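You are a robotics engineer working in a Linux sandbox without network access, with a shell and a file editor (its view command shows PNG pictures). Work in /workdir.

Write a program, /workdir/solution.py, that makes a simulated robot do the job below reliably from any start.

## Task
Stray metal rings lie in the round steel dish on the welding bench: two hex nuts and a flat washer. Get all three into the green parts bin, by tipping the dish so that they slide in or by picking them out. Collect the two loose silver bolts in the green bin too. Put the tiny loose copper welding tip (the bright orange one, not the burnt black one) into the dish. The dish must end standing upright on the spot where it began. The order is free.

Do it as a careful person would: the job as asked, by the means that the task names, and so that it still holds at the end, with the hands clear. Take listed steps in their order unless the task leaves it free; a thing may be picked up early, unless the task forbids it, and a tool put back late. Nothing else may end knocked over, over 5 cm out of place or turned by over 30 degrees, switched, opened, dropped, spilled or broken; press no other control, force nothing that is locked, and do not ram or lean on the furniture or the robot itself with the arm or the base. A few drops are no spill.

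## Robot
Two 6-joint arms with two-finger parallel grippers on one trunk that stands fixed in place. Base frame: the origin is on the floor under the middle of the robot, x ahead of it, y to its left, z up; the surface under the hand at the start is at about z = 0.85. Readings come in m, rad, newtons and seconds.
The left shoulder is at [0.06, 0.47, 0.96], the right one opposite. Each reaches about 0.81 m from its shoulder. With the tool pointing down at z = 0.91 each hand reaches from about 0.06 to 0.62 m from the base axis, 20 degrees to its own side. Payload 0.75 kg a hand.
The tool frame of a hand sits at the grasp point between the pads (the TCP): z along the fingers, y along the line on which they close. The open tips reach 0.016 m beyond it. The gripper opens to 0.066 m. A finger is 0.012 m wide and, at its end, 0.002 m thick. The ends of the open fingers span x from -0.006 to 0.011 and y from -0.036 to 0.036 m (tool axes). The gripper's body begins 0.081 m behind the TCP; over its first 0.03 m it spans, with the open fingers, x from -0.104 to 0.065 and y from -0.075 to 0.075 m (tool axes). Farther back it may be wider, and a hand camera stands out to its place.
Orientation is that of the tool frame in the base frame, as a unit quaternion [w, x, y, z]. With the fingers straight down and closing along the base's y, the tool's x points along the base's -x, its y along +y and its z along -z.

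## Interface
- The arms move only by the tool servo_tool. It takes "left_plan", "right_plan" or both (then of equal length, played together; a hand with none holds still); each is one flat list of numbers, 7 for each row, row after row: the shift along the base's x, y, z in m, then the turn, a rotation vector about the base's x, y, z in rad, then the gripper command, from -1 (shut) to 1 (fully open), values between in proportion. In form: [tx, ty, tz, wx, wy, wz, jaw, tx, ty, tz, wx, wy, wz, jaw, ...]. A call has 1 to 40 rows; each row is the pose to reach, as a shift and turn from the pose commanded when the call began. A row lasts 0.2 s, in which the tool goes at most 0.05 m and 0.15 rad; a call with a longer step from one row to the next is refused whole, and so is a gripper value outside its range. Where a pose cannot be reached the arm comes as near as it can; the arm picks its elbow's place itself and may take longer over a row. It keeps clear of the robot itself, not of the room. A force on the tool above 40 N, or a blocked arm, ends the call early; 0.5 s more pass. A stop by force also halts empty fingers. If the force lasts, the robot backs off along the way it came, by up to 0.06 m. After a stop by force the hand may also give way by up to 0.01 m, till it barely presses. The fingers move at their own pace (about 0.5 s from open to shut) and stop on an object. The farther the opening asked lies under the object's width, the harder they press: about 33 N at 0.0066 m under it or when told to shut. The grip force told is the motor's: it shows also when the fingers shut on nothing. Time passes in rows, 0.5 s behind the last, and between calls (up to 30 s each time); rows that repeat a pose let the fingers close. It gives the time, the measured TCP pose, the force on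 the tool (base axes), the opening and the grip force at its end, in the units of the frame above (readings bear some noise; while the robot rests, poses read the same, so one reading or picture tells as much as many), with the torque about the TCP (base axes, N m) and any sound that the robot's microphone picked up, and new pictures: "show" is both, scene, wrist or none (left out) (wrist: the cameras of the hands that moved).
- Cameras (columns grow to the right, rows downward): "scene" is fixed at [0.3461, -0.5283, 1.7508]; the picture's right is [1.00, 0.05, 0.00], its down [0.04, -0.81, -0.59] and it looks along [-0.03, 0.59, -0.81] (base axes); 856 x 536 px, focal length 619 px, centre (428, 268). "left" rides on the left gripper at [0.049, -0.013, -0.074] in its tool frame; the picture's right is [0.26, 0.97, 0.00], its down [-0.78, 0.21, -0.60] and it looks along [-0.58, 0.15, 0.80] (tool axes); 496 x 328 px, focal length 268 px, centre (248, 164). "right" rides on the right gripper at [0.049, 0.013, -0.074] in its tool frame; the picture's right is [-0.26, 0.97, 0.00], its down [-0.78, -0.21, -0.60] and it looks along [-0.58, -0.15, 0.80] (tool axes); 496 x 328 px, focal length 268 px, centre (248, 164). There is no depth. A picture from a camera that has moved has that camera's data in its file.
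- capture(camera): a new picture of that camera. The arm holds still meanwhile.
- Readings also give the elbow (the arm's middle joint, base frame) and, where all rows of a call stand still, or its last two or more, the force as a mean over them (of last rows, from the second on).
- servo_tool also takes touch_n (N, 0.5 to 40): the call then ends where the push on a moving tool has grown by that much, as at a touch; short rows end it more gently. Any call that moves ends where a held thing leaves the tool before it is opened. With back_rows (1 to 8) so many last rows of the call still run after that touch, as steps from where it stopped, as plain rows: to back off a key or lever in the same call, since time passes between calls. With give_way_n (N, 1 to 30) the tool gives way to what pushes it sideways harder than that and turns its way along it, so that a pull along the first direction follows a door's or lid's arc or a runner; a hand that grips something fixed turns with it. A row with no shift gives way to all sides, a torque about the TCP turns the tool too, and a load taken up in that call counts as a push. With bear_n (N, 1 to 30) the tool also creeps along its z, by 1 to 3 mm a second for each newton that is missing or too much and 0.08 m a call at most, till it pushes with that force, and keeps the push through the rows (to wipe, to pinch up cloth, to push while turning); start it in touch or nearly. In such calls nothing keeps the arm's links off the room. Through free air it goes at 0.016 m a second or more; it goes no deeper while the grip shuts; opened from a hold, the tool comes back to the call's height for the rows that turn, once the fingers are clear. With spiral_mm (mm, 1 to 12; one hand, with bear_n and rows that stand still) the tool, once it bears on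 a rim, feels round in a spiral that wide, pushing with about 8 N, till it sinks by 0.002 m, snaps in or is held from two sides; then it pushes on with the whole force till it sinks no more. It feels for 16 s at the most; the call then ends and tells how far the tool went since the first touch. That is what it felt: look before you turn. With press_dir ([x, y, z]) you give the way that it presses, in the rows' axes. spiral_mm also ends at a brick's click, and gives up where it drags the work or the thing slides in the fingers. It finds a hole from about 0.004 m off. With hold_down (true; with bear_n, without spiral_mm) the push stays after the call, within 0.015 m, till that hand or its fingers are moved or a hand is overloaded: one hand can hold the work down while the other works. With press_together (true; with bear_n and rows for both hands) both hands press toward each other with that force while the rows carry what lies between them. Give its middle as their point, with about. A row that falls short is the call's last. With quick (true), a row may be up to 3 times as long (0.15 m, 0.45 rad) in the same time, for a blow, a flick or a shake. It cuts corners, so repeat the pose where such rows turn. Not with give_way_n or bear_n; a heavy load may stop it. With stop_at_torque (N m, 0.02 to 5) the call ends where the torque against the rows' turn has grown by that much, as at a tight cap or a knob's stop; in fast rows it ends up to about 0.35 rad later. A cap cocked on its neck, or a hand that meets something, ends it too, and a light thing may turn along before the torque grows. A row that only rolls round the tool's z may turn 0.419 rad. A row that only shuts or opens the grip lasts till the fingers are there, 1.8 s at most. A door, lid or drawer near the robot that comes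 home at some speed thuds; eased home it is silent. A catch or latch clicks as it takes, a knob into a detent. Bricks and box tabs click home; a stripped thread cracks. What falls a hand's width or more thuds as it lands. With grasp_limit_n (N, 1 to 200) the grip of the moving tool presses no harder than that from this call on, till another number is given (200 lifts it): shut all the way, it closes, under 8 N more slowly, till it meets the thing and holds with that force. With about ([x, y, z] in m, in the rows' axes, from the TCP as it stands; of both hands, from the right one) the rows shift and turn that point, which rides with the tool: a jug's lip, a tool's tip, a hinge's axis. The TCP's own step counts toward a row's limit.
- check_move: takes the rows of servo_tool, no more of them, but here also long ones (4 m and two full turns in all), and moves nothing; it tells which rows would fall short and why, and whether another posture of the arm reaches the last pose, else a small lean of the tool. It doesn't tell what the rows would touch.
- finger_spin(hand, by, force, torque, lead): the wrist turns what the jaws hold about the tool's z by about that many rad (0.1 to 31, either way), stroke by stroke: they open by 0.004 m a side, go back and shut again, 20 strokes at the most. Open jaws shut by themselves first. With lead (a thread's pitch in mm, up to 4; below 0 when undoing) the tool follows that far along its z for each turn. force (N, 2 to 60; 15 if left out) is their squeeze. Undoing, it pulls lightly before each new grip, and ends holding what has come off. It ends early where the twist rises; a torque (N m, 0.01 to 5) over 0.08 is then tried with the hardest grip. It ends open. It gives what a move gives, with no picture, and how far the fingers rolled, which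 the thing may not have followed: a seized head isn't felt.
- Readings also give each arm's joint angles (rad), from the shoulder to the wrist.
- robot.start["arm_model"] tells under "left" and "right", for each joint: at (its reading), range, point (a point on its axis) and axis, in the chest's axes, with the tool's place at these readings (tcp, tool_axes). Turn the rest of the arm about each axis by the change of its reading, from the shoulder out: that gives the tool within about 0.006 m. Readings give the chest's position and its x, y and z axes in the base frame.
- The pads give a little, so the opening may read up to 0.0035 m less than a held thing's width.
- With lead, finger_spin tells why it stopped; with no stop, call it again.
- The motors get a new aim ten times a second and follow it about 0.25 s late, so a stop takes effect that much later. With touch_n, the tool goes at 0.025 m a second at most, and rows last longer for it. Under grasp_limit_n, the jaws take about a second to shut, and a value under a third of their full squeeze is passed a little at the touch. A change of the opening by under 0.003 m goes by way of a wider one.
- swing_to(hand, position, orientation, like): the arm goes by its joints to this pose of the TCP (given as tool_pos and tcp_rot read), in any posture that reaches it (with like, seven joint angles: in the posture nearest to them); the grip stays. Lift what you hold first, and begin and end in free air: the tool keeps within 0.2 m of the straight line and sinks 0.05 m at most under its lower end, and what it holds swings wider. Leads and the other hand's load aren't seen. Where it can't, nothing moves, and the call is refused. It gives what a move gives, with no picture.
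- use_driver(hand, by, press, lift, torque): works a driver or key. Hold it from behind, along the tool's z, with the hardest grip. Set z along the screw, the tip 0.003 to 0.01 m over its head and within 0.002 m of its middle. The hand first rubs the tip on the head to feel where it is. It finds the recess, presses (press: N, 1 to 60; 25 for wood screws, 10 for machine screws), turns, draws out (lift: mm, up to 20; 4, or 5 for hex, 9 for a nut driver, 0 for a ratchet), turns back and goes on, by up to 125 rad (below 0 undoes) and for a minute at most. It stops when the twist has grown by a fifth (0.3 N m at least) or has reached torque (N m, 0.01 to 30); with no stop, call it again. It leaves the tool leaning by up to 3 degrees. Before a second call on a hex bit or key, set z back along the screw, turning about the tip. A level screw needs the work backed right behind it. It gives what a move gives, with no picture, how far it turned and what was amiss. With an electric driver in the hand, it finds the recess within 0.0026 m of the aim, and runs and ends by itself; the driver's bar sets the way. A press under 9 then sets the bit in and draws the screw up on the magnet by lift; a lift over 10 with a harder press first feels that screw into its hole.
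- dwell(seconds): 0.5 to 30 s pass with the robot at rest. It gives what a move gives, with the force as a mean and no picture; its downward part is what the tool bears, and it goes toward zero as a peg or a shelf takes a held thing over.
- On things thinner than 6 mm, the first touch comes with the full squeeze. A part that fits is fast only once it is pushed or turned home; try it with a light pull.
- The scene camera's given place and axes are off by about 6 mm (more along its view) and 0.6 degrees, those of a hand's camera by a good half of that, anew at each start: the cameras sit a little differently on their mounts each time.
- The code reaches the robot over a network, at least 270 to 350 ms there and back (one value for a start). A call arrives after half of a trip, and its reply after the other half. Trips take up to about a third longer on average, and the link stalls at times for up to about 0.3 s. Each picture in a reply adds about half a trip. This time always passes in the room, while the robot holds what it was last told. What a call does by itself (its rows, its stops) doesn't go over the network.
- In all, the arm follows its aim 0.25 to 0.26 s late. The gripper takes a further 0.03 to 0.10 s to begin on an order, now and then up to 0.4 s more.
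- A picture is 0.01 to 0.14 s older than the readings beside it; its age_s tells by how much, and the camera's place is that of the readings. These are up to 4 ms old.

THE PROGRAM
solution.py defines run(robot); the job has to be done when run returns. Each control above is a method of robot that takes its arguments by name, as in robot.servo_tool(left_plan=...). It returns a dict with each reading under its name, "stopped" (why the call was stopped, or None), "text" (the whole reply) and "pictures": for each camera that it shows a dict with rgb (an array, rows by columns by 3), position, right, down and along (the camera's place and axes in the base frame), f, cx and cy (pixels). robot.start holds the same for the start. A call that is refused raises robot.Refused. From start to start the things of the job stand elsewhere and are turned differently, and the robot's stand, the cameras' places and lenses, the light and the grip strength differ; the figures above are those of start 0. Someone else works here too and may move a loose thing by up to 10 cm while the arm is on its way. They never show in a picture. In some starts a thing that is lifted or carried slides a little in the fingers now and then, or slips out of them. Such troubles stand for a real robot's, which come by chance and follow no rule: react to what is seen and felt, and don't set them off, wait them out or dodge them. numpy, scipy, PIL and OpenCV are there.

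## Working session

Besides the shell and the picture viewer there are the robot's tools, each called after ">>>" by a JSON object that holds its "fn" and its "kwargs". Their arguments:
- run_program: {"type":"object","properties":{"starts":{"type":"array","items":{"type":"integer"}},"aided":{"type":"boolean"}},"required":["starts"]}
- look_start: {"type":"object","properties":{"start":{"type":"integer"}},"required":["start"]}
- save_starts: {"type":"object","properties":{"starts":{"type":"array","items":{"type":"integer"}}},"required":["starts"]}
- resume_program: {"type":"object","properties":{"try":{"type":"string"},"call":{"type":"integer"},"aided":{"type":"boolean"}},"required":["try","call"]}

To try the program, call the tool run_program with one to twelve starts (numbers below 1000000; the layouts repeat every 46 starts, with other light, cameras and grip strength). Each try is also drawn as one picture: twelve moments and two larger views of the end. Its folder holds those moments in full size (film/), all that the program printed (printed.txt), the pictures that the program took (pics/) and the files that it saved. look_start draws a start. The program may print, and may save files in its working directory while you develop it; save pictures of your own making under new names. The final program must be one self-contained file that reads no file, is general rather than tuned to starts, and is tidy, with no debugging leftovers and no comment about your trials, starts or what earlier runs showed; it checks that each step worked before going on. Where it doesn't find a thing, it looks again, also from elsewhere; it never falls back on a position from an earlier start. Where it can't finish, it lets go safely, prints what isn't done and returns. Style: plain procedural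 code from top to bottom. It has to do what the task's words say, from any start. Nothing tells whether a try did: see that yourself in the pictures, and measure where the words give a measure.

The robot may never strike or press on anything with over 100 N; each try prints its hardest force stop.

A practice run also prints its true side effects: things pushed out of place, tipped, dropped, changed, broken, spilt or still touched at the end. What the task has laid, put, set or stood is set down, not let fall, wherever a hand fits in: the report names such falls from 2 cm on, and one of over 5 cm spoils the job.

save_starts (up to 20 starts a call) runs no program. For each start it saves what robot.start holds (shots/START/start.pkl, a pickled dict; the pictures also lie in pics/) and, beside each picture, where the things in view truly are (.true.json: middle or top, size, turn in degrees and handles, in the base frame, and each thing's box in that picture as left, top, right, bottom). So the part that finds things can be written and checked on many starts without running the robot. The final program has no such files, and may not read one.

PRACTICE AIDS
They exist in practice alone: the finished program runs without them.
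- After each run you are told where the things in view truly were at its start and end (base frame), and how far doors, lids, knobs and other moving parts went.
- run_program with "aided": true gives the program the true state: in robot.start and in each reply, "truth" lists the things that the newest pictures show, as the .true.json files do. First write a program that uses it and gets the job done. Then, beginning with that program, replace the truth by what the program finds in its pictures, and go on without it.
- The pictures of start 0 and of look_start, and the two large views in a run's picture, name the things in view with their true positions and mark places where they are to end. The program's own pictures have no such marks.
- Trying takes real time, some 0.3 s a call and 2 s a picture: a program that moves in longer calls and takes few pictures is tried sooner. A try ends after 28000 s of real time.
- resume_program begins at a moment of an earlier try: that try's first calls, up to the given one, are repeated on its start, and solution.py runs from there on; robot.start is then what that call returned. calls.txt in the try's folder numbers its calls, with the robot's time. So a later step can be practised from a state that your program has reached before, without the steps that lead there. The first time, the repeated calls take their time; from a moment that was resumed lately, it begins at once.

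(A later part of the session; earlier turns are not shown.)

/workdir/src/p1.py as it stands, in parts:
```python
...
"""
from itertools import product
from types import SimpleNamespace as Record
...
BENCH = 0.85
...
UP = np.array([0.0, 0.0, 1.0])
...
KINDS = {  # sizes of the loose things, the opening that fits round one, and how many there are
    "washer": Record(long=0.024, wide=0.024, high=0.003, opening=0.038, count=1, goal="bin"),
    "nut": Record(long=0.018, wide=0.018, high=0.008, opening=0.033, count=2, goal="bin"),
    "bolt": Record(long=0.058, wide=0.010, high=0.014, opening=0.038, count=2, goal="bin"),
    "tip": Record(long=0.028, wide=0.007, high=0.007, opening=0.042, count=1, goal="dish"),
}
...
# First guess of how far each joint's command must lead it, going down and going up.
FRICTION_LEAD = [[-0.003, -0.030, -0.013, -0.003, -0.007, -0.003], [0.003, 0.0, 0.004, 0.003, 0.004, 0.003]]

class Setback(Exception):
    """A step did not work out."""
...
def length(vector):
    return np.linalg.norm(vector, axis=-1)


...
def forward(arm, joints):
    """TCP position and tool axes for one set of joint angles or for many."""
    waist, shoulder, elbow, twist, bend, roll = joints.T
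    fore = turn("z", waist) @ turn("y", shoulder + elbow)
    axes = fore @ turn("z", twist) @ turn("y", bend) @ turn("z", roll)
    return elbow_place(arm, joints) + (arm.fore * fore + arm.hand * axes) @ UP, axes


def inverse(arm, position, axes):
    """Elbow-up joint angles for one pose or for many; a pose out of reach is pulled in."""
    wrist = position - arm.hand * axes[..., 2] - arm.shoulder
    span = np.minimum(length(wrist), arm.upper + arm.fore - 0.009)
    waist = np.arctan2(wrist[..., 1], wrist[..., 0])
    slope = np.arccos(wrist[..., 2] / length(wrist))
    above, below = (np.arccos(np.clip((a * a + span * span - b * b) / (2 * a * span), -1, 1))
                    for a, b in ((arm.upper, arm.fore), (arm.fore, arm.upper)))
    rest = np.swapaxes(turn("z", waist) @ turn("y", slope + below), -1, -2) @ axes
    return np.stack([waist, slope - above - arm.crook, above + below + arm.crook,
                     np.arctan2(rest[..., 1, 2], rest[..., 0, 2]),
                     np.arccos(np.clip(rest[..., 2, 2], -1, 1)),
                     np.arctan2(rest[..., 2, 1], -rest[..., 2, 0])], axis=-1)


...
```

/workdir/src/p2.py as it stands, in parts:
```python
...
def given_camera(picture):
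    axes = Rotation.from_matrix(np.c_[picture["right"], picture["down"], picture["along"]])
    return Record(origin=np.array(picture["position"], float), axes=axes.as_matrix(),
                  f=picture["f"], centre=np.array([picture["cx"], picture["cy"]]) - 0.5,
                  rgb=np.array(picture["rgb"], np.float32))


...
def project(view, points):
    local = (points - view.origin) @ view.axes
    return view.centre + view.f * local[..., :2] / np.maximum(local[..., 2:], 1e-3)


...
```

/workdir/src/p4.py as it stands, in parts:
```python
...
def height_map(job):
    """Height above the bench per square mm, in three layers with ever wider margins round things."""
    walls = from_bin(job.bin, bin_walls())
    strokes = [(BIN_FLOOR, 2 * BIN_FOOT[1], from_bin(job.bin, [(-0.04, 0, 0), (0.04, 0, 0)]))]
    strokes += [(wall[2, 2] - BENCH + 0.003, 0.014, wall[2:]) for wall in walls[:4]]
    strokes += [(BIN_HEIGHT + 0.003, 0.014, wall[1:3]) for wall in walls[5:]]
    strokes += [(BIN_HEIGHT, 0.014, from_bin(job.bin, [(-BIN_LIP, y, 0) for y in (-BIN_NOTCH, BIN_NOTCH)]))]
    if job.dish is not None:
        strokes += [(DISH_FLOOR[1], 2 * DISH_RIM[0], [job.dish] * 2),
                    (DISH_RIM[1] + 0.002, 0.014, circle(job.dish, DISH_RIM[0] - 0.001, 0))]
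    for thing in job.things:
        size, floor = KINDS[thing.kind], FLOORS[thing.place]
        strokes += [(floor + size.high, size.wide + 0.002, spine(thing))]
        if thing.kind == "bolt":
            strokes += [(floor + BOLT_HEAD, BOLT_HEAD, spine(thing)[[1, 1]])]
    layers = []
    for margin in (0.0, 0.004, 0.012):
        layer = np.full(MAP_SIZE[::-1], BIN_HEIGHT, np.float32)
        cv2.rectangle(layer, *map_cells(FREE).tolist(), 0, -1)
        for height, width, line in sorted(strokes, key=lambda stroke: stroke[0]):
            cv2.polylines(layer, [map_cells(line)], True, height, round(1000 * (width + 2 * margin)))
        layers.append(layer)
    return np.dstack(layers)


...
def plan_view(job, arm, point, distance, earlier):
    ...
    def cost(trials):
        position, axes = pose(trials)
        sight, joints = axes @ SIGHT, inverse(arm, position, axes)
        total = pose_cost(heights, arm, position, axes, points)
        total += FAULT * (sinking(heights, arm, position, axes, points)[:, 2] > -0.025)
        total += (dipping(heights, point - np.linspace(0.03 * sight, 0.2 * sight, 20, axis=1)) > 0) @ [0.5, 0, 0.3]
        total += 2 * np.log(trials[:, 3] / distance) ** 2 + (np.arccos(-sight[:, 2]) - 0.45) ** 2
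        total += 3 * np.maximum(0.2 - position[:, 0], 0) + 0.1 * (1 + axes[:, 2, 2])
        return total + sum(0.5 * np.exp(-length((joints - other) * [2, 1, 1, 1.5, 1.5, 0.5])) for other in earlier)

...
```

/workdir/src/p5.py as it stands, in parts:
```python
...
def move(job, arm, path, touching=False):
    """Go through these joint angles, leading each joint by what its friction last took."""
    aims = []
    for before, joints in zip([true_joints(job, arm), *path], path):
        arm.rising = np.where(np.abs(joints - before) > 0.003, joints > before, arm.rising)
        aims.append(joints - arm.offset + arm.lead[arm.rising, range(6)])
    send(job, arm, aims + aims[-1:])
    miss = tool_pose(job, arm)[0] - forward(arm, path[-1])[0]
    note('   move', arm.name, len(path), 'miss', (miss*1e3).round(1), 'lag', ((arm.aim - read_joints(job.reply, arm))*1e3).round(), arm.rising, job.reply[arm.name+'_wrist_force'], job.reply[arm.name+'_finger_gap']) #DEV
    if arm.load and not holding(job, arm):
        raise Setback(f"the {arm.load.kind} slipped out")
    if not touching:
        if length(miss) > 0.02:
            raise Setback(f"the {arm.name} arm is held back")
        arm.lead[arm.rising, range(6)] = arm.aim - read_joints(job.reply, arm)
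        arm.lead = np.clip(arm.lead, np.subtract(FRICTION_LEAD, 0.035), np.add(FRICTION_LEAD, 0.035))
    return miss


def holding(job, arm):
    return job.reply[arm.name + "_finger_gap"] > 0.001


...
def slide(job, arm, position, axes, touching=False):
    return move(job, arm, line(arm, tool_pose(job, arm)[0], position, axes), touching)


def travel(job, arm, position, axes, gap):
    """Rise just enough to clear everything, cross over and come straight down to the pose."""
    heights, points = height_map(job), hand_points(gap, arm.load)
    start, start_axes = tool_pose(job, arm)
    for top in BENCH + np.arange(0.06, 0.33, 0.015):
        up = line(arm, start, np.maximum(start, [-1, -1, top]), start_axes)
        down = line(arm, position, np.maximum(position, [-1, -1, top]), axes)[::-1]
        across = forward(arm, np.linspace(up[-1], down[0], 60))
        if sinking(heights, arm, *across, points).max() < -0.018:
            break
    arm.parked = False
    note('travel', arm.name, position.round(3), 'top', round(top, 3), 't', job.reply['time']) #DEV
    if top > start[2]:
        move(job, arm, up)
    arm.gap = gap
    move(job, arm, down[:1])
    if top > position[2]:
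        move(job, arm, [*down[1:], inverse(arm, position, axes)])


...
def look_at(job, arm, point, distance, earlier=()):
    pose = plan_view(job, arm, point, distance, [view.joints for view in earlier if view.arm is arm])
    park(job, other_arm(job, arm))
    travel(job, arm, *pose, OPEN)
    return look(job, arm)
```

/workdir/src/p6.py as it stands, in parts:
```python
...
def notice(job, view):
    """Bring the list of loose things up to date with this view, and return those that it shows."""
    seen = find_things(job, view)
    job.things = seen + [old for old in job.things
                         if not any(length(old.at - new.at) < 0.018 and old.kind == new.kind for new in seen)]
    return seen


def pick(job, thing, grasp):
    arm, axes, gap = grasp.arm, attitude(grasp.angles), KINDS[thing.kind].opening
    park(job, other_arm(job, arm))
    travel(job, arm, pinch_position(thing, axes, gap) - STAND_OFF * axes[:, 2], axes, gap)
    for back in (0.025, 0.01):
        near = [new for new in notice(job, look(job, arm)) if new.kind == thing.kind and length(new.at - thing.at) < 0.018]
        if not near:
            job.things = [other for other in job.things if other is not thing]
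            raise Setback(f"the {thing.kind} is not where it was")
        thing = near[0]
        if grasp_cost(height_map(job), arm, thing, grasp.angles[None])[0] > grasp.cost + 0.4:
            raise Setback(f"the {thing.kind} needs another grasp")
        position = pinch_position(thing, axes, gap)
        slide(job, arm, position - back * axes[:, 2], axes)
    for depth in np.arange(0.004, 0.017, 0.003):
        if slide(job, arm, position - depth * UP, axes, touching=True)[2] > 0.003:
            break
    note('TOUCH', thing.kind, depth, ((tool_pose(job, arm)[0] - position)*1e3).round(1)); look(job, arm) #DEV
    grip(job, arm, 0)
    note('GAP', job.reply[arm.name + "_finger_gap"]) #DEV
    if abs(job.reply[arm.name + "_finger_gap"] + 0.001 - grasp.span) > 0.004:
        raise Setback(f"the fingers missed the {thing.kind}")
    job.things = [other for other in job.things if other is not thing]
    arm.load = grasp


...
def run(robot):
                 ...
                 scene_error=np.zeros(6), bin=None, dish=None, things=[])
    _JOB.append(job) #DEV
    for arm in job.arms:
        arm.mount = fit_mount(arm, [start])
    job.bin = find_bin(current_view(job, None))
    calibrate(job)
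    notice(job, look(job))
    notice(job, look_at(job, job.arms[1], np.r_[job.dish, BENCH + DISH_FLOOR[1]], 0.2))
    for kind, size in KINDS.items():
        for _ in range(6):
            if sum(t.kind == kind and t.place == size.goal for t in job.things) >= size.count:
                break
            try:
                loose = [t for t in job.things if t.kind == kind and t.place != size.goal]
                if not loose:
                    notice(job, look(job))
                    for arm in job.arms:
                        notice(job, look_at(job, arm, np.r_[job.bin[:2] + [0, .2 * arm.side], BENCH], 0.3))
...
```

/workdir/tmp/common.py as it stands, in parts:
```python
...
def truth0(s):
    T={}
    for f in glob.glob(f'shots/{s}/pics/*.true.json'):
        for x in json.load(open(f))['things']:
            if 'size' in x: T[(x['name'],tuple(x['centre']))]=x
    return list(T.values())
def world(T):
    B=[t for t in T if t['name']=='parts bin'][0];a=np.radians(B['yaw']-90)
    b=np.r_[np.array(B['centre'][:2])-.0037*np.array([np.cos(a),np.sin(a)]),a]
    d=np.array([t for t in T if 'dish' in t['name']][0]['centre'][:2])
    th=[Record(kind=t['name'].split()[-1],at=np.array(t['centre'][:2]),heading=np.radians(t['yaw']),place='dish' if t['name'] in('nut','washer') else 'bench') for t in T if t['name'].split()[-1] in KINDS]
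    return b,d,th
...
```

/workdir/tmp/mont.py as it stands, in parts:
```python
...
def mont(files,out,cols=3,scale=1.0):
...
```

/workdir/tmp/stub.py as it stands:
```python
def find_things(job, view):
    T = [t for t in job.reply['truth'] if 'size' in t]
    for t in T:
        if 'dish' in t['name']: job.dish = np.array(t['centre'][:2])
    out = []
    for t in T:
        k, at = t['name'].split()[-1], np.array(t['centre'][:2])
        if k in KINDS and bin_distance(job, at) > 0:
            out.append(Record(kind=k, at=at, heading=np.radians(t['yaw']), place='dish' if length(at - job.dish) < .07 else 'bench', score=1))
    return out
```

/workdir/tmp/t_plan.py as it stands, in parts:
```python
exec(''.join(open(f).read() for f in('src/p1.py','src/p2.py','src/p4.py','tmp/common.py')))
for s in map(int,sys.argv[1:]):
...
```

```bash
cd /workdir && python3 - <<'E'
s=open('src/p1.py').read()
s=s.replace("arm.upper + arm.fore - 0.009","arm.upper + arm.fore - 0.015")
open('src/p1.py','w').write(s)
s=open('src/p4.py').read()
s=s.replace("(np.arccos(-sight[:, 2]) - 0.45) ** 2","(np.arctan2(length(sight[:, :2]), -sight[:, 2]) - 0.45) ** 2")
open('src/p4.py','w').write(s)
s=open('src/p5.py').read()
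s=s.replace('''    if not touching:
        if length(miss) > 0.02:
            raise Setback(f"the {arm.name} arm is held back")
''','''    if not touching and length(miss) < 0.02:
''').replace("np.subtract(FRICTION_LEAD, 0.035), np.add(FRICTION_LEAD, 0.035)","np.subtract(FRICTION_LEAD, 0.03), np.add(FRICTION_LEAD, 0.03)")
s=s.replace('''def holding(''','''def anchor(job, arm):
    """Command the present aim outright, since rows only shift it and a stop resets it."""
    position, axes = forward(arm, arm.aim)
    with suppress(job.robot.Refused):
        job.reply = job.robot.swing_to(hand=arm.name, position=position.tolist(),
                                       orientation=np.roll(Rotation.from_matrix(axes).as_quat(), 1).tolist(),
                                       like=job.reply[arm.name + "_joint angles"])


def holding(''')
s=s.replace('''    if top > position[2]:
        move(job, arm, [*down[1:], inverse(arm, position, axes)])
''','''    anchor(job, arm)
    if top > position[2] and length(move(job, arm, [*down[1:], inverse(arm, position, axes)])) > 0.02:
        raise Setback(f"the {arm.name} arm is held back")
''')
open('src/p5.py','w').write(s)
s=open('src/p1.py').read()
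s=s.replace("from itertools","from contextlib import suppress\nfrom itertools")
s=s.replace("[[-0.003, -0.030, -0.013, -0.003, -0.007, -0.003], [0.003, 0.0, 0.004, 0.003, 0.004, 0.003]]","[[-0.002, -0.034, -0.016, -0.003, -0.005, -0.004], [0.002, -0.004, 0.0, 0.003, 0.004, 0.003]]")
open('src/p1.py','w').write(s)
s=open('src/p6.py').read()
s=s.replace('''np.arange(0.004, 0.017, 0.003):
        if slide(job, arm, position - depth * UP, axes, touching=True)[2] > 0.003:''','''np.arange(0.001, 0.016, 0.002):
        if slide(job, arm, position - depth * UP, axes, touching=True)[2] > 0.002:''')
s=s.replace('''    for kind, size in KINDS.items():
''','''    for x, y in ((.35, -.4), (.6, -.2), (.6, .2), (.4, .42)):
        notice(job, look_at(job, job.arms[int(y < 0)], np.r_[x, y, BENCH], 0.3))
    for kind, size in KINDS.items():
''',1)
open('src/p6.py','w').write(s)
E
cat src/p1.py src/p2.py tmp/stub.py src/p4.py src/p5.py src/p6.py tmp/rec.py > solution.py; python3 -c "import solution"
cat > tmp/a.py <<'E'
exec(''.join(open(f).read() for f in('src/p1.py','src/p2.py','src/p4.py','tmp/common.py')))
from mont import mont
ims=[]
for s in (0,2,3,5,9,34):
    st=pickle.load(open(f'shots/{s}/start.pkl','rb'));v=given_camera(st['pictures']['scene'])
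    for th in world(truth0(s))[2]:
        if th.kind!='bolt': continue
        g=np.mgrid[-.04:.04:.0005,-.06:.06:.0005];u=np.array([np.cos(th.heading),np.sin(th.heading)]);n=np.array([u[1],-u[0]])
        P=th.at+g[1][...,None]*u+g[0][...,None]*n;px=project(v,np.dstack([P,np.full(P.shape[:2],.859)])).astype(np.float32)
        ims.append(cv2.remap(v.rgb,px,None,cv2.INTER_CUBIC).clip(0,255).astype(np.uint8))
mont(ims,'tmp/v.png',6)
E
python3 tmp/a.py
```

```text
(no output)
```

View /workdir/tmp/v.png

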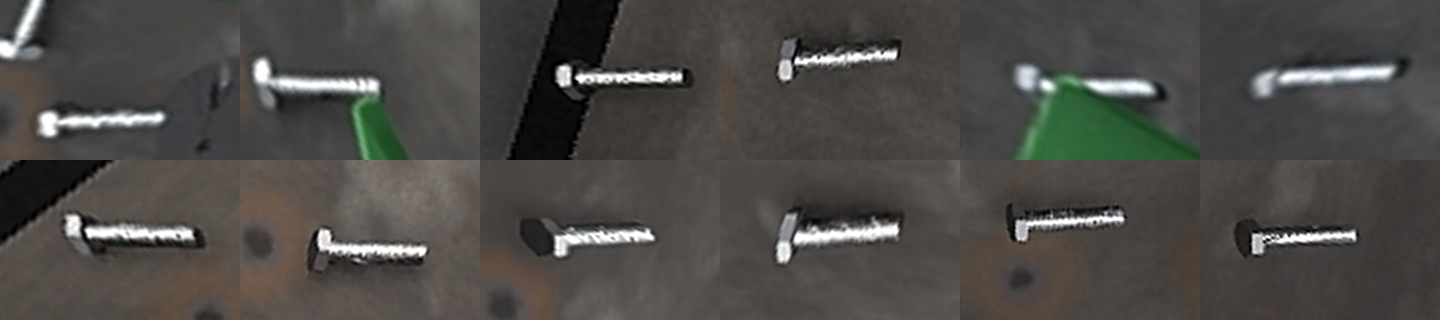

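```bash
cd /workdir && sed -i 's/spine(thing)\[\[1, 1\]\]/spine(thing)[[0, 0]]/' src/p4.py && cat src/p1.py src/p2.py tmp/stub.py src/p4.py src/p5.py src/p6.py tmp/rec.py > solution.py
```

```text
(no output)
```

>>> {"fn": "run_program", "kwargs": {"starts": [0,2,7,14,22,26], "aided": true}}

```text
start 0: the program ran to its end; ended at 628 s after 320 calls; force stops 2, the hardest at 40 N; side effects: none; picture: runs/009_start0/film.png
truly, at the start (base frame, m): washer middle [0.37, -0.159, 0.865], turned -90.0 degrees; parts bin middle [0.474, 0.058, 0.912], turned 157.0 degrees; nut middle [0.394, -0.199, 0.868], turned -90.0 degrees; nut middle [0.346, -0.199, 0.868], turned -90.0 degrees; bolt middle [0.389, 0.299, 0.859], turned -105.0 degrees; bolt middle [0.457, 0.319, 0.859], turned -35.0 degrees; new contact tip middle [0.57, -0.234, 0.853], turned -126.0 degrees; steel parts dish middle [0.37, -0.179, 0.871], turned -90.0 degrees
truly, at the end (base frame, m): washer middle [0.524, 0.064, 0.855], turned -39.0 degrees; parts bin middle [0.474, 0.058, 0.912], turned 157.0 degrees; nut middle [0.519, 0.035, 0.858], turned -28.0 degrees; nut middle [0.523, 0.073, 0.861], turned -20.0 degrees; bolt middle [0.465, 0.059, 0.863], turned 166.0 degrees; bolt middle [0.51, 0.11, 0.863], turned -28.0 degrees; new contact tip middle [0.366, -0.176, 0.867], turned -124.0 degrees; steel parts dish middle [0.371, -0.177, 0.871], turned -91.0 degrees; vice handle middle [0.217, 0.73, 0.928], turned to 0.0 degrees (shut 0.0, open 8640.0); vice jaw middle [0.391, 0.73, 0.912], slid to 0.0 (shut 0.0, open 0.096)
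truly, parts that move: vice handle turns from 0 (shut) to 8640 (open) degrees: 0 at the start, 0 to 0 on the way, 0 at the end; vice jaw slides from 0 (shut) to 96 (open) mm: 0 at the start, 0 to 0 on the way, 0 at the end; torch trigger slides from 0 (shut) to 4 (open) mm: -0 at the start, -0 to -0 on the way, -0 at the end; turntable speed dial turns from 0 (shut) to 180 (open) degrees: 90 at the start, 90 to 90 on the way, 90 at the end
the fingers missed the washer
the washer is not where it was
the fingers missed the washer
the fingers missed the nut
stopped in row 1 (left hand): the force on the tool passed its limit at 40 N (the readings are from after the stop); the commanded pose is now the measured one
stopped in row 1 (left hand): the force on the tool passed its limit at 40 N (the readings are from after the stop); the commanded pose is now the measured one

start 2: the program ran to its end; ended at 396 s after 201 calls; force stops 0; side effects: none; picture: runs/009_start2/film.png
truly, at the start (base frame, m): washer middle [0.37, -0.179, 0.865], turned -90.0 degrees; parts bin middle [0.42, 0.031, 0.912], turned 32.0 degrees; nut middle [0.394, -0.219, 0.868], turned -90.0 degrees; nut middle [0.346, -0.219, 0.868], turned -90.0 degrees; bolt middle [0.244, 0.219, 0.859], turned 18.0 degrees; bolt middle [0.315, 0.323, 0.859], turned -69.0 degrees; new contact tip middle [0.617, -0.122, 0.853], turned 113.0 degrees; steel parts dish middle [0.37, -0.199, 0.871], turned -90.0 degrees
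truly, at the end (base frame, m): washer middle [0.48, 0.01, 0.855], turned -110.0 degrees; parts bin middle [0.42, 0.031, 0.912], turned 32.0 degrees; nut middle [0.486, 0.004, 0.861], turned -145.0 degrees; nut middle [0.447, 0.075, 0.858], turned -86.0 degrees; bolt middle [0.423, -0.014, 0.863], turned -146.0 degrees; bolt middle [0.452, 0.028, 0.863], turned 28.0 degrees; new contact tip middle [0.365, -0.199, 0.867], turned 114.0 degrees; steel parts dish middle [0.369, -0.199, 0.871], turned -90.0 degrees
truly, parts that move: vice handle turns from 0 (shut) to 8640 (open) degrees: 0 at the start, 0 to 0 on the way, 0 at the end; vice jaw slides from 0 (shut) to 96 (open) mm: 0 at the start, 0 to 0 on the way, 0 at the end; torch trigger slides from 0 (shut) to 4 (open) mm: -0 at the start, -0 to -0 on the way, -0 at the end; turntable speed dial turns from 0 (shut) to 180 (open) degrees: 90 at the start, 90 to 90 on the way, 90 at the end
the nut is not where it was

start 7: the program ran to its end; ended at 512 s after 259 calls; force stops 0; side effects: none; picture: runs/009_start7/film.png
truly, at the start (base frame, m): washer middle [0.37, -0.075, 0.865], turned -90.0 degrees; parts bin middle [0.406, 0.167, 0.912], turned 4.0 degrees; nut middle [0.394, -0.115, 0.868], turned -90.0 degrees; nut middle [0.346, -0.115, 0.868], turned -90.0 degrees; bolt middle [0.304, 0.376, 0.859], turned -83.0 degrees; bolt middle [0.54, 0.254, 0.859], turned 125.0 degrees; new contact tip middle [0.474, -0.143, 0.853], turned -78.0 degrees; steel parts dish middle [0.37, -0.095, 0.871], turned -90.0 degrees
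truly, at the end (base frame, m): washer middle [0.4, 0.117, 0.855], turned 3.0 degrees; parts bin middle [0.405, 0.161, 0.912], turned 5.0 degrees; nut middle [0.376, 0.158, 0.858], turned 158.0 degrees; nut middle [0.329, -0.081, 0.868], turned -140.0 degrees; bolt middle [0.426, 0.116, 0.864], turned 174.0 degrees; bolt middle [0.414, 0.156, 0.863], turned -175.0 degrees; new contact tip middle [0.364, -0.098, 0.867], turned 22.0 degrees; steel parts dish middle [0.369, -0.094, 0.871], turned -89.0 degrees; vice handle middle [0.217, 0.83, 0.928], turned to 0.0 degrees (shut 0.0, open 8640.0); vice jaw middle [0.391, 0.83, 0.912], slid to 0.0 (shut 0.0, open 0.096)
truly, parts that move: vice handle turns from 0 (shut) to 8640 (open) degrees: 0 at the start, 0 to 0 on the way, 0 at the end; vice jaw slides from 0 (shut) to 96 (open) mm: 0 at the start, 0 to 0 on the way, 0 at the end; torch trigger slides from 0 (shut) to 4 (open) mm: -0 at the start, -0 to -0 on the way, -0 at the end
the fingers missed the washer
the washer is not where it was
the fingers missed the washer
the washer needs another grasp
the fingers missed the nut
the fingers missed the nut
the nut is not where it was
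the fingers missed the nut
the nut needs another grasp

start 14: the program ran to its end; ended at 370 s after 190 calls; force stops 0; side effects: none; picture: runs/009_start14/film.png
truly, at the start (base frame, m): washer middle [0.37, -0.048, 0.865], turned -90.0 degrees; parts bin middle [0.386, 0.164, 0.912], turned -117.0 degrees; nut middle [0.394, -0.088, 0.868], turned -90.0 degrees; nut middle [0.346, -0.088, 0.868], turned -90.0 degrees; bolt middle [0.253, 0.334, 0.859], turned -171.0 degrees; bolt middle [0.495, 0.361, 0.859], turned 5.0 degrees; new contact tip middle [0.526, 0.024, 0.853], turned 140.0 degrees; steel parts dish middle [0.37, -0.068, 0.871], turned -90.0 degrees
truly, at the end (base frame, m): washer middle [0.343, -0.059, 0.865], turned -92.0 degrees; parts bin middle [0.386, 0.164, 0.912], turned -117.0 degrees; nut middle [0.382, -0.099, 0.868], turned -61.0 degrees; nut middle [0.346, -0.088, 0.868], turned -90.0 degrees; bolt middle [0.495, 0.361, 0.859], turned 5.0 degrees; new contact tip middle [0.365, -0.068, 0.869], turned 170.0 degrees; steel parts dish middle [0.37, -0.068, 0.871], turned -90.0 degrees; vice handle middle [0.217, 0.83, 0.928], turned to 0.0 degrees (shut 0.0, open 8640.0); vice jaw middle [0.391, 0.83, 0.912], slid to 0.0 (shut 0.0, open 0.096)
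truly, parts that move: vice handle turns from 0 (shut) to 8640 (open) degrees: 0 at the start, 0 to 0 on the way, 0 at the end; vice jaw slides from 0 (shut) to 96 (open) mm: 0 at the start, 0 to 0 on the way, 0 at the end; torch trigger slides from 0 (shut) to 4 (open) mm: -0 at the start, -0 to -0 on the way, -0 at the end
the fingers missed the washer
the washer needs another grasp
the fingers missed the washer
the washer needs another grasp
the fingers missed the washer
the washer is not where it was
the fingers missed the nut
stopped in row 3 (left hand): the held thing left the tool; the commanded pose is now the measured one
the nut needs another grasp
the fingers missed the nut
the nut needs another grasp
the fingers missed the nut
the bolt is not where it was
no hand can take the bolt where it lies
no hand can take the bolt where it lies
no hand can take the bolt where it lies
no hand can take the bolt where it lies
no hand can take the bolt where it lies

start 22: the program ran to its end; ended at 600 s after 300 calls; force stops 0; side effects: none; picture: runs/009_start22/film.png
truly, at the start (base frame, m): washer middle [0.542, -0.23, 0.865], turned -90.0 degrees; parts bin middle [0.527, -0.077, 0.912], turned 89.0 degrees; nut middle [0.566, -0.27, 0.868], turned -90.0 degrees; nut middle [0.518, -0.27, 0.868], turned -90.0 degrees; bolt middle [0.405, 0.059, 0.859], turned -70.0 degrees; bolt middle [0.586, 0.087, 0.859], turned 74.0 degrees; new contact tip middle [0.663, -0.294, 0.853], turned 100.0 degrees; steel parts dish middle [0.542, -0.25, 0.871], turned -90.0 degrees; vice handle middle [0.217, 0.78, 0.928], turned to 0.0 degrees (shut 0.0, open 8640.0); vice jaw middle [0.392, 0.78, 0.912], slid to 0.0 (shut 0.0, open 0.096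)
truly, at the end (base frame, m): washer middle [0.531, -0.1, 0.855], turned -22.0 degrees; parts bin middle [0.527, -0.077, 0.912], turned 89.0 degrees; nut middle [0.576, -0.027, 0.858], turned 69.0 degrees; nut middle [0.563, -0.039, 0.858], turned -38.0 degrees; bolt middle [0.556, -0.046, 0.872], turned -78.0 degrees; bolt middle [0.548, -0.045, 0.862], turned 140.0 degrees; new contact tip middle [0.54, -0.25, 0.867], turned 159.0 degrees; steel parts dish middle [0.542, -0.246, 0.871], turned -90.0 degrees; vice handle middle [0.217, 0.78, 0.928], turned to 0.0 degrees (shut 0.0, open 8640.0); vice jaw middle [0.392, 0.78, 0.912], slid to 0.0 (shut 0.0, open 0.096)
truly, parts that move: vice handle turns from 0 (shut) to 8640 (open) degrees: 0 at the start, 0 to 0 on the way, 0 at the end; vice jaw slides from 0 (shut) to 96 (open) mm: 0 at the start, 0 to 0 on the way, 0 at the end; torch trigger slides from 0 (shut) to 4 (open) mm: -0 at the start, -0 to -0 on the way, -0 at the end
stopped in row 5 (right hand): the held thing left the tool; the commanded pose is now the measured one
stopped in row 8 (left hand): the held thing left the tool; the commanded pose is now the measured one

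start 26: the program ran to its end; ended at 591 s after 296 calls; force stops 1, the hardest at 40 N; side effects: none; picture: runs/009_start26/film.png
truly, at the start (base frame, m): washer middle [0.422, -0.18, 0.865], turned -90.0 degrees; parts bin middle [0.518, 0.081, 0.912], turned -142.0 degrees; nut middle [0.446, -0.22, 0.868], turned -90.0 degrees; nut middle [0.398, -0.22, 0.868], turned -90.0 degrees; bolt middle [0.254, 0.258, 0.859], turned 5.0 degrees; bolt middle [0.408, 0.292, 0.859], turned -7.0 degrees; new contact tip middle [0.539, -0.128, 0.853], turned -124.0 degrees; steel parts dish middle [0.422, -0.2, 0.871], turned -90.0 degrees; vice jaw middle [0.391, 0.83, 0.912], slid to 0.0 (shut 0.0, open 0.096)
truly, at the end (base frame, m): washer middle [0.496, 0.085, 0.855], turned 176.0 degrees; parts bin middle [0.518, 0.082, 0.912], turned -142.0 degrees; nut middle [0.478, 0.09, 0.859], turned -108.0 degrees; nut middle [0.539, 0.092, 0.858], turned 41.0 degrees; bolt middle [0.469, 0.125, 0.863], turned -147.0 degrees; bolt middle [0.516, 0.099, 0.863], turned 37.0 degrees; new contact tip middle [0.418, -0.202, 0.867], turned -125.0 degrees; steel parts dish middle [0.423, -0.201, 0.871], turned -91.0 degrees
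truly, parts that move: vice jaw slides from 0 (shut) to 96 (open) mm: 0 at the start, 0 to 0 on the way, 0 at the end; vice handle turns from 0 (shut) to 8640 (open) degrees: 0 at the start, 0 to 0 on the way, 0 at the end; torch trigger slides from 0 (shut) to 4 (open) mm: -0 at the start, -0 to -0 on the way, -0 at the end
the fingers missed the washer
the fingers missed the washer
stopped in row 1 (left hand): the force on the tool passed its limit at 40 N (the readings are from after the stop); the commanded pose is now the measured one
```

```bash
cd /workdir; for s in 0 7 14 26; do echo == $s; grep -E "calib|PLAN|TOUCH|GAP|SETBACK" runs/009_start$s/notes.txt | cut -c1-150 | awk '/PLAN|calib/{printf "\n"} {printf "%s ", $0}'; done
```

```text
== 0

[37] calib [np.float32(0.86), np.float32(1.66)] [0.4839 0.0574 1.1613] [ 0.9  0.5 -0.6 -1.3 -0.5  0.6 -1.8  0.3 -0.7  3.7  0.1  1. ] 
[58] PLAN washer [ 0.37  -0.159] left [-64. -35.   3.] 0.25 bin [0.5239 0.0435] [-25. -20.   4.] 0.003 0.04 [69] TOUCH washer 0.007 [ 1.5 -0.5 -4.5] [71] GAP 0.0 [71] SETBACK the fingers missed the washer 
[72] PLAN washer [ 0.37  -0.159] left [-64. -35.   3.] 0.25 bin [0.5239 0.0435] [-25. -20.   4.] 0.003 0.04 [77] SETBACK the washer is not where it was 
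[77] PLAN washer [ 0.366 -0.214] right [98.  8.  1.] 0.05 bench [0.3    0.0736] [-178.    9.   -1.] 0.001 0.02 [90] TOUCH washer 0.005 [-0.  -1.1 -1.5] [92] GAP 0.0222 
[99] PLAN washer [0.3    0.0736] left [-108.    0.    0.] 0.01 bin [0.525  0.0677] [-24. -12.   3.] 0.003 0.03 [111] TOUCH washer 0.003 [0.1 0.3 0.2] [113] GAP 0.0 [113] SETBACK the fingers missed the washer 
[114] PLAN washer [0.291 0.076] left [-73.  -0.   0.] 0.01 bin [0.525  0.0677] [-24. -12.   3.] 0.003 0.03 [124] TOUCH washer 0.005 [ 0.4 -0.2 -2.2] [126] GAP 0.0226 
[133] PLAN nut [ 0.409 -0.206] right [146.   8.  -1.] 0.2 bench [0.3    0.0732] [-171.    9.   -1.] 0.0 0.01 [145] TOUCH nut 0.005 [ 0.2 -0.4 -1.6] [147] GAP 0.0152 
[154] PLAN nut [ 0.347 -0.198] right [48. -0. -0.] 0.03 bench [0.3162 0.1425] [ 62. -25.  -0.] 0.003 0.03 [165] TOUCH nut 0.005 [-1.2  0.1 -1.6] [167] GAP 0.017 
[174] PLAN nut [0.295 0.075] left [-75.   0.   0.] 0.03 bin [0.5193 0.0403] [-26. -17.   3.] 0.004 0.04 [185] TOUCH nut 0.001 [-1.6 -2.7  5.9] [187] GAP 0.0 [187] SETBACK the fingers missed the nut 
[188] PLAN nut [0.295 0.075] left [-75.   0.   0.] 0.03 bin [0.5193 0.0403] [-26. -17.   3.] 0.004 0.04 [196] TOUCH nut 0.001 [ 2.  -1.4  5.4] [198] GAP 0.0174 
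[205] PLAN nut [0.313 0.158] left [-65.  -0.  -0.] 0.03 bin [0.5276 0.0752] [-22. -12.  -3.] 0.005 0.08 [216] TOUCH nut 0.005 [ 0.7  0.8 -1.3] [218] GAP 0.0152 
[225] PLAN bolt [0.389 0.299] left [-105.    1.    0.] 0.01 bin [0.5122 0.1046] [-24.  -2.   3.] 0.002 0.06 [235] TOUCH bolt 0.003 [ 0.6 -0.1 -0.6] [237] SETBACK stopped in row 1 (left hand): the force on the tool passed its limit at 40 N (the readings are from after the stop); the commanded pose  
[238] PLAN bolt [0.389 0.299] left [-105.    1.    0.] 0.01 bin [0.5122 0.1046] [-24.  -2.   3.] 0.002 0.06 [247] TOUCH bolt 0.003 [ 0.  -0.2 -0.6] [249] SETBACK stopped in row 1 (left hand): the force on the tool passed its limit at 40 N (the readings are from after the stop); the commanded pose  
[250] PLAN bolt [0.382 0.3  ] left [-105.    0.    0.] 0.01 bin [0.4729 0.0608] [167.  -3.   6.] 0.002 0.08 [259] TOUCH bolt 0.003 [ 0.5  0.4 -1. ] [261] GAP 0.0085 
[268] PLAN bolt [0.457 0.319] left [-35.   0.   0.] 0.0 bin [0.5136 0.1139] [-27.  -1.  -0.] 0.0 0.04 [279] TOUCH bolt 0.005 [-0.4 -0.2 -1. ] [281] GAP 0.0085 
[288] PLAN tip [ 0.57  -0.234] right [53. -0. -0.] 0.0 dish [ 0.3711 -0.1769] [55. -0. -1.] 0.0 0.0 [299] TOUCH tip 0.003 [-0.3  1.   0.1] [301] GAP 0.0059 == 7

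[37] calib [np.float32(0.97), np.float32(1.91)] [0.4097 0.173  4.7811] [-1.1  0.5  0.   5.   0.1 -1.9  0.6  0.2 -0.2 -0.2 -2.1  0.4] 
[58] PLAN washer [ 0.37  -0.075] left [-63. -14.   0.] 0.04 bin [0.3687 0.1796] [-175.  -16.   -2.] 0.001 0.03 [68] TOUCH washer 0.007 [ 2.5 -1.3 -3.6] [70] GAP 0.0 [70] SETBACK the fingers missed the washer 
[71] PLAN washer [ 0.37  -0.075] left [-63. -14.   0.] 0.04 bin [0.3687 0.1796] [-175.  -16.   -2.] 0.001 0.03 [75] SETBACK the washer is not where it was 
[75] PLAN washer [ 0.354 -0.057] left [-67.  -9.  -0.] 0.15 bin [0.4308 0.1825] [ 5. -6.  5.] 0.002 0.02 [87] TOUCH washer 0.007 [ 2.  -1.9 -2.9] [89] GAP 0.0 [89] SETBACK the fingers missed the washer 
[90] PLAN washer [ 0.354 -0.057] left [-67.  -9.  -0.] 0.15 bin [0.4308 0.1825] [ 5. -6.  5.] 0.002 0.02 [95] SETBACK the washer needs another grasp 
[95] PLAN washer [ 0.346 -0.049] right [-64.  21.  -2.] 0.26 bin [0.4101 0.1237] [-162.   19.  -26.] 0.04 0.72 [106] TOUCH washer 0.005 [ 1.   0.8 -1.9] [108] GAP 0.0221 
[116] PLAN nut [ 0.393 -0.114] left [-60. -27.   0.] 0.11 bin [0.3717 0.1634] [-174.  -18.    0.] 0.001 0.03 [131] TOUCH nut 0.007 [ 0.9 -0.7 -4.8] [133] GAP 0.0175 
[140] PLAN nut [ 0.345 -0.114] left [-62. -21.  -1.] 0.09 bin [0.4331 0.1802] [ 3. -8. -1.] 0.002 0.02 [149] TOUCH nut 0.001 [-0.2 -1.7  4.2] [151] GAP 0.0 [151] SETBACK the fingers missed the nut 
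[152] PLAN nut [ 0.345 -0.114] left [-62. -21.  -1.] 0.09 bin [0.4331 0.1802] [ 3. -8. -1.] 0.002 0.02 [164] TOUCH nut 0.007 [ 1.1 -1.2 -4.9] [166] GAP 0.0 [166] SETBACK the fingers missed the nut 
[167] PLAN nut [ 0.352 -0.109] left [-63. -20.   0.] 0.08 bin [0.4264 0.1825] [ 2. -5.  3.] 0.003 0.03 [171] SETBACK the nut is not where it was 
[171] PLAN nut [ 0.33  -0.079] left [-30.  -8.  -9.] 0.16 bin [0.4324 0.1862] [ 6. -7.  4.] 0.002 0.02 [178] TOUCH nut 0.001 [ 0.6 -1.3  2.5] [180] GAP 0.0 [180] SETBACK the fingers missed the nut 
[181] PLAN nut [ 0.33  -0.079] left [-30.  -8.  -9.] 0.16 bin [0.4324 0.1862] [ 6. -7.  4.] 0.002 0.02 [185] SETBACK the nut needs another grasp 
[185] PLAN bolt [0.54  0.254] left [-30.   7. -11.] 0.43 bin [0.4239 0.1639] [ 4.  1. -6.] 0.003 0.03 [197] TOUCH bolt 0.007 [-0.1 -0.8 -4.7] [199] GAP 0.0085 
[206] PLAN bolt [0.304 0.376] left [96.  1.  0.] 0.01 bin [0.4218 0.1227] [-5.  1. -0.] 0.003 0.07 [217] TOUCH bolt 0.005 [-0.  -1.  -2.1] [219] GAP 0.0085 
[226] PLAN tip [ 0.474 -0.143] right [-69.   3.   0.] 0.06 dish [ 0.3692 -0.0941] [21.  3. -0.] 0.0 0.0 [238] TOUCH tip 0.005 [ 0.1  0.7 -1.7] [240] GAP 0.0065 == 14

[35] calib [np.float32(0.88), np.float32(1.95)] [0.3942 0.1725 2.6803] [ 1.1  0.4 -0.2  0.8  0.3  3.3 -1.9 -0.1 -0.5  5.3 -1.  -0. ] 
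[56] PLAN washer [ 0.37  -0.048] left [-65.  -9.   0.] 0.02 bin [0.3766 0.15  ] [-115.   -9.    1.] 0.0 0.01 [65] TOUCH washer 0.003 [ 1.3 -1.  -0.7] [67] GAP 0.0 [67] SETBACK the fingers missed the washer 
[68] PLAN washer [ 0.37  -0.048] left [-65.  -9.   0.] 0.02 bin [0.3766 0.15  ] [-115.   -9.    1.] 0.0 0.01 [72] SETBACK the washer needs another grasp 
[72] PLAN washer [ 0.372 -0.05 ] left [-60. -10.  -0.] 0.02 bin [0.3652 0.1546] [-116.  -10.    0.] 0.0 0.01 [80] TOUCH washer 0.003 [-0.1  0.5  0.7] [82] GAP 0.0 [82] SETBACK the fingers missed the washer 
[83] PLAN washer [ 0.372 -0.05 ] left [-60. -10.  -0.] 0.02 bin [0.3652 0.1546] [-116.  -10.    0.] 0.0 0.01 [87] SETBACK the washer needs another grasp 
[87] PLAN washer [ 0.361 -0.057] left [-86. -11.   1.] 0.03 bin [0.3584 0.1598] [-118.  -11.   -1.] 0.0 0.01 [95] TOUCH washer 0.003 [ 0.4 -0.3  0.1] [97] GAP 0.0 [97] SETBACK the fingers missed the washer 
[98] PLAN washer [ 0.361 -0.057] left [-86. -11.   1.] 0.03 bin [0.3584 0.1598] [-118.  -11.   -1.] 0.0 0.01 [102] SETBACK the washer is not where it was 
[102] PLAN nut [ 0.394 -0.088] left [-57. -21.   0.] 0.08 bin [0.39   0.2176] [ 62. -17.   3.] 0.001 0.03 [109] TOUCH nut 0.001 [-0.1 -1.6  3.1] [111] GAP 0.0 [111] SETBACK the fingers missed the nut 
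[112] PLAN nut [ 0.394 -0.088] left [-57. -21.   0.] 0.08 bin [0.39   0.2176] [ 62. -17.   3.] 0.001 0.03 [120] TOUCH nut 0.001 [-0.6 -1.4  3.2] [122] SETBACK stopped in row 3 (left hand): the held thing left the tool; the commanded pose is now the measured one 
[123] PLAN nut [ 0.391 -0.088] left [-59. -20.   0.] 0.08 bin [0.3892 0.2177] [ 62. -17.   4.] 0.001 0.03 [127] SETBACK the nut needs another grasp 
[127] PLAN nut [ 0.385 -0.095] left [-60. -21.  -0.] 0.08 bin [0.3662 0.1603] [-117.   -7.   -3.] 0.002 0.03 [134] TOUCH nut 0.001 [-0.4 -2.4  3.3] [136] GAP 0.0025 [136] SETBACK the fingers missed the nut 
[137] PLAN nut [ 0.385 -0.095] left [-60. -21.  -0.] 0.08 bin [0.3662 0.1603] [-117.   -7.   -3.] 0.002 0.03 [141] SETBACK the nut needs another grasp 
[141] PLAN nut [ 0.383 -0.099] left [-63. -22.   0.] 0.08 bin [0.3678 0.1548] [-118.  -10.    0.] 0.002 0.02 [148] TOUCH nut 0.001 [ 0.2 -0.3  3.4] [150] GAP 0.0025 [150] SETBACK the fingers missed the nut 
[151] PLAN bolt [0.253 0.334] left [ 8. -1.  0.] 0.0 bin [0.381  0.1624] [-117.   -1.    0.] 0.0 0.01 [158] SETBACK the bolt is not where it was [158] SETBACK no hand can take the bolt where it lies [158] SETBACK no hand can take the bolt where it lies [158] SETBACK no hand can take the bolt where it lies [158] SETBACK no hand can take the bolt where it lies [158] SETBACK no hand can take the bolt where it lies 
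[158] PLAN tip [0.526 0.024] right [ 59. -37.   1.] 0.39 dish [ 0.3734 -0.0651] [80. -4.  7.] 0.003 0.04 [169] TOUCH tip 0.003 [1.3 1.  1.3] [171] GAP 0.027 == 26

[38] calib [np.float32(0.86), np.float32(1.69)] [0.5246 0.0852 2.2392] [ 1.6  0.   0.4 -2.1 -0.1 -0.5 -0.3  0.1  0.5  0.2 -1.2  0. ] 
[59] PLAN washer [ 0.422 -0.18 ] right [54. -0. -0.] 0.01 bench [0.3047 0.0194] [41. -0. -0.] 0.0 0.0 [71] TOUCH washer 0.007 [-0.1 -1.1 -3. ] [73] GAP 0.0228 
[80] PLAN washer [0.3047 0.0194] left [-62.  -0.  -0.] 0.01 bin [0.5024 0.0912] [-142.   -2.    2.] 0.001 0.02 [92] TOUCH washer 0.003 [ 3.5 -3.4  2.5] [94] GAP 0.0 [94] SETBACK the fingers missed the washer 
[95] PLAN washer [0.303 0.019] left [-62.   0.   0.] 0.01 bin [0.5024 0.0912] [-142.   -2.    2.] 0.001 0.02 [104] TOUCH washer 0.003 [ 0.4 -0.9 -0.1] [106] GAP 0.0 [106] SETBACK the fingers missed the washer 
[107] PLAN washer [0.304 0.018] left [-61.  -0.  -0.] 0.01 bin [0.5024 0.0912] [-142.   -2.    2.] 0.001 0.02 [117] TOUCH washer 0.005 [-0.5  0.4 -2.4] [119] GAP 0.0224 
[126] PLAN nut [ 0.446 -0.22 ] right [-21.   0.   0.] 0.03 bench [0.3147 0.0009] [30.  0. -0.] 0.0 0.0 [138] TOUCH nut 0.005 [ 0.2  1.3 -2.5] [140] GAP 0.0156 
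[147] PLAN nut [ 0.398 -0.22 ] right [38.  0. -0.] 0.03 bench [ 0.3    -0.0681] [63.  3.  0.] 0.0 0.05 [157] TOUCH nut 0.005 [ 0.3  0.5 -2.7] [159] GAP 0.0156 
[166] PLAN nut [0.312 0.003] left [-62.   0.  -0.] 0.03 bin [0.4957 0.0907] [-143.   -5.    1.] 0.004 0.05 [179] TOUCH nut 0.005 [-1.1 -0.3 -2.8] [181] GAP 0.0175 
[188] PLAN nut [ 0.298 -0.068] left [-71.  -5.   0.] 0.03 bin [0.5419 0.0993] [39. -5. -7.] 0.002 0.02 [200] TOUCH nut 0.007 [ 2.5  0.8 -3.5] [202] GAP 0.0156 
[209] PLAN bolt [0.254 0.258] left [ 6.  1. -0.] 0.0 bin [0.476  0.1321] [-144.   -1.   -1.] 0.001 0.06 [220] TOUCH bolt 0.005 [ 0.2 -0.5 -1.9] [222] SETBACK stopped in row 1 (left hand): the force on the tool passed its limit at 40 N (the readings are from after the stop); the commanded pose  
[223] PLAN bolt [0.254 0.258] left [ 6.  1. -0.] 0.0 bin [0.476  0.1321] [-144.   -1.   -1.] 0.001 0.06 [233] TOUCH bolt 0.005 [-0.1 -0.6 -2.2] [235] GAP 0.0084 
[242] PLAN bolt [0.408 0.292] left [-7.  0.  0.] 0.0 bin [0.522  0.1062] [41.  2. -4.] 0.008 0.09 [253] TOUCH bolt 0.005 [ 0.1  0.4 -2. ] [255] GAP 0.0084 
[262] PLAN tip [ 0.539 -0.128] right [56. -9.  1.] 0.01 dish [ 0.4228 -0.2012] [55. -8.  1.] 0.0 0.0 [275] TOUCH tip 0.007 [ 0.7  0.8 -3.8] [277] GAP 0.0065 
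```

```bash
cd /workdir && cat > tmp/track.py <<'E'
import pickle,numpy as np,sys
L=pickle.load(open(sys.argv[1]+'/log.pkl','rb'));seen=set()
for i,(n,k,r) in enumerate(L):
    for t in r.get('truth',[]):
        if sys.argv[2] in t['name'] and 'size' in t:
            v=str((t['centre'],t['yaw'],t['tilt']))
            if v not in seen: print(i,r.get('time'),v,r.get('left_tool_pos'),r.get('right_tool_pos'));seen.add(v)
E
python3 tmp/track.py runs/009_start14 bolt; grep -E "^\[15[1-8]\]" runs/009_start14/notes.txt | cut -c1-170; grep -B3 -A3 "left the tool" runs/009_start22/notes.txt | cut -c1-170
```

```text
0 0.0 ([0.253, 0.334, 0.859], -171.0, 0) [0.2807, 0.2164, 1.1625] [0.3006, -0.4701, 1.1578]
0 0.0 ([0.495, 0.361, 0.859], 5.0, 0) [0.2807, 0.2164, 1.1625] [0.3006, -0.4701, 1.1578]
157 310.4 ([0.322, 0.316, 0.859], -171.0, 0) [0.2526, 0.3275, 0.8925] [0.2242, -0.485, 1.0594]
158 311.5 ([0.327, 0.315, 0.859], -171.0, 0) [0.2525, 0.3276, 0.8923] [0.2242, -0.485, 1.0594]
[151] PLAN bolt [0.253 0.334] left [ 8. -1.  0.] 0.0 bin [0.381  0.1624] [-117.   -1.    0.] 0.0 0.01
[151] travel left [0.255 0.334 0.926] top 1.0 t 297.5
[152]    move left 6 miss [-1.   2.2 -7.3] lag [ -1. -49. -19.   1.   8.  -4.] [0 0 0 1 1 0] [1.8, -4.3, -6.8] 0.0304
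[153]    move left 1 miss [-0.1  0.8  7.9] lag [ -2. -20.  -5.   3.   8. -11.] [1 0 1 1 1 0] [9.2, -8.0, 2.8] 0.0384
[155]    move left 4 miss [ 3.6 -2.2  4. ] lag [ -5.  -3.   2.   6.  -2. -12.] [0 1 1 1 0 0] [-0.6, -0.6, 6.7] 0.0384
[157]    move left 2 miss [ 0.6 -0.1 -0.2] lag [-2. -4.  3.  0.  0.  1.] [0 1 1 1 0 0] [0.6, 0.5, 6.4] 0.0384
[158] SETBACK the bolt is not where it was
[158] SETBACK no hand can take the bolt where it lies
[158] SETBACK no hand can take the bolt where it lies
[158] SETBACK no hand can take the bolt where it lies
[158] SETBACK no hand can take the bolt where it lies
[158] SETBACK no hand can take the bolt where it lies
[158] PLAN tip [0.526 0.024] right [ 59. -37.   1.] 0.39 dish [ 0.3734 -0.0651] [80. -4.  7.] 0.003 0.04
[158] travel left [0.23 0.47 1.06] top 0.925 t 311.5
[71] travel right [ 0.526 -0.102  0.885] top 1.045 t 166.6
[72]    move right 9 miss [  5.5   2.  -12. ] lag [ -1. -46. -19.   0.   8.   1.] [1 0 0 1 1 1] [6.6, 4.9, -4.0] 0.0224
[74]    move right 1 miss [ 1.8  0.7 -2.9] lag [  2.  -6. -11.  -5.   4.   2.] [1 1 1 0 0 1] [-14.1, -14.0, -6.5] 0.0224
[76]    !! servo_tool stopped in row 5 (right hand): the held thing left the tool; the commanded pose is now the measured one [('heard', 'thud'), ('stopped in row 5 (righ
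[76] SETBACK stopped in row 5 (right hand): the held thing left the tool; the commanded pose is now the measured one
[77] travel right [ 0.23 -0.47  1.06] top 1.03 t 180.0
[78]    move right 4 miss [-0.9 -0.7 14.7] lag [  0. -32.  13.   0.  -8.   0.] [1 0 1 0 1 0] [1.6, 1.2, -7.3] 0.03
[79]    move right 1 miss [-7.1 -1.1 13.8] lag [ 33. -25.  55. -20. -63.  31.] [0 0 1 1 0 0] [8.5, 2.0, 7.1] 0.066
--
[182] TOUCH bolt 0.003 [ 1.2 -3.4  2.9]
[184] GAP 0.0084
[184] travel left [ 0.304 -0.022  0.879] top 1.015 t 377.2
[185]    !! servo_tool stopped in row 8 (left hand): the held thing left the tool; the commanded pose is now the measured one [('stopped in row 8 (left hand)', 'the held 
[185] SETBACK stopped in row 8 (left hand): the held thing left the tool; the commanded pose is now the measured one
[186] PLAN bolt [0.586 0.087] left [92. 28. -4.] 0.2 bench [ 0.3025 -0.0182] [-160.   27.   -3.] 0.0 0.01
[186] travel left [0.581 0.119 0.92 ] top 0.91 t 382.1
[188]    move left 1 miss [ 4.4  3.  -0.6] lag [  5.  14. -78.   1.  46. -25.] [1 1 0 0 0 0] [-17.1, 9.2, -0.2] 0.038
```

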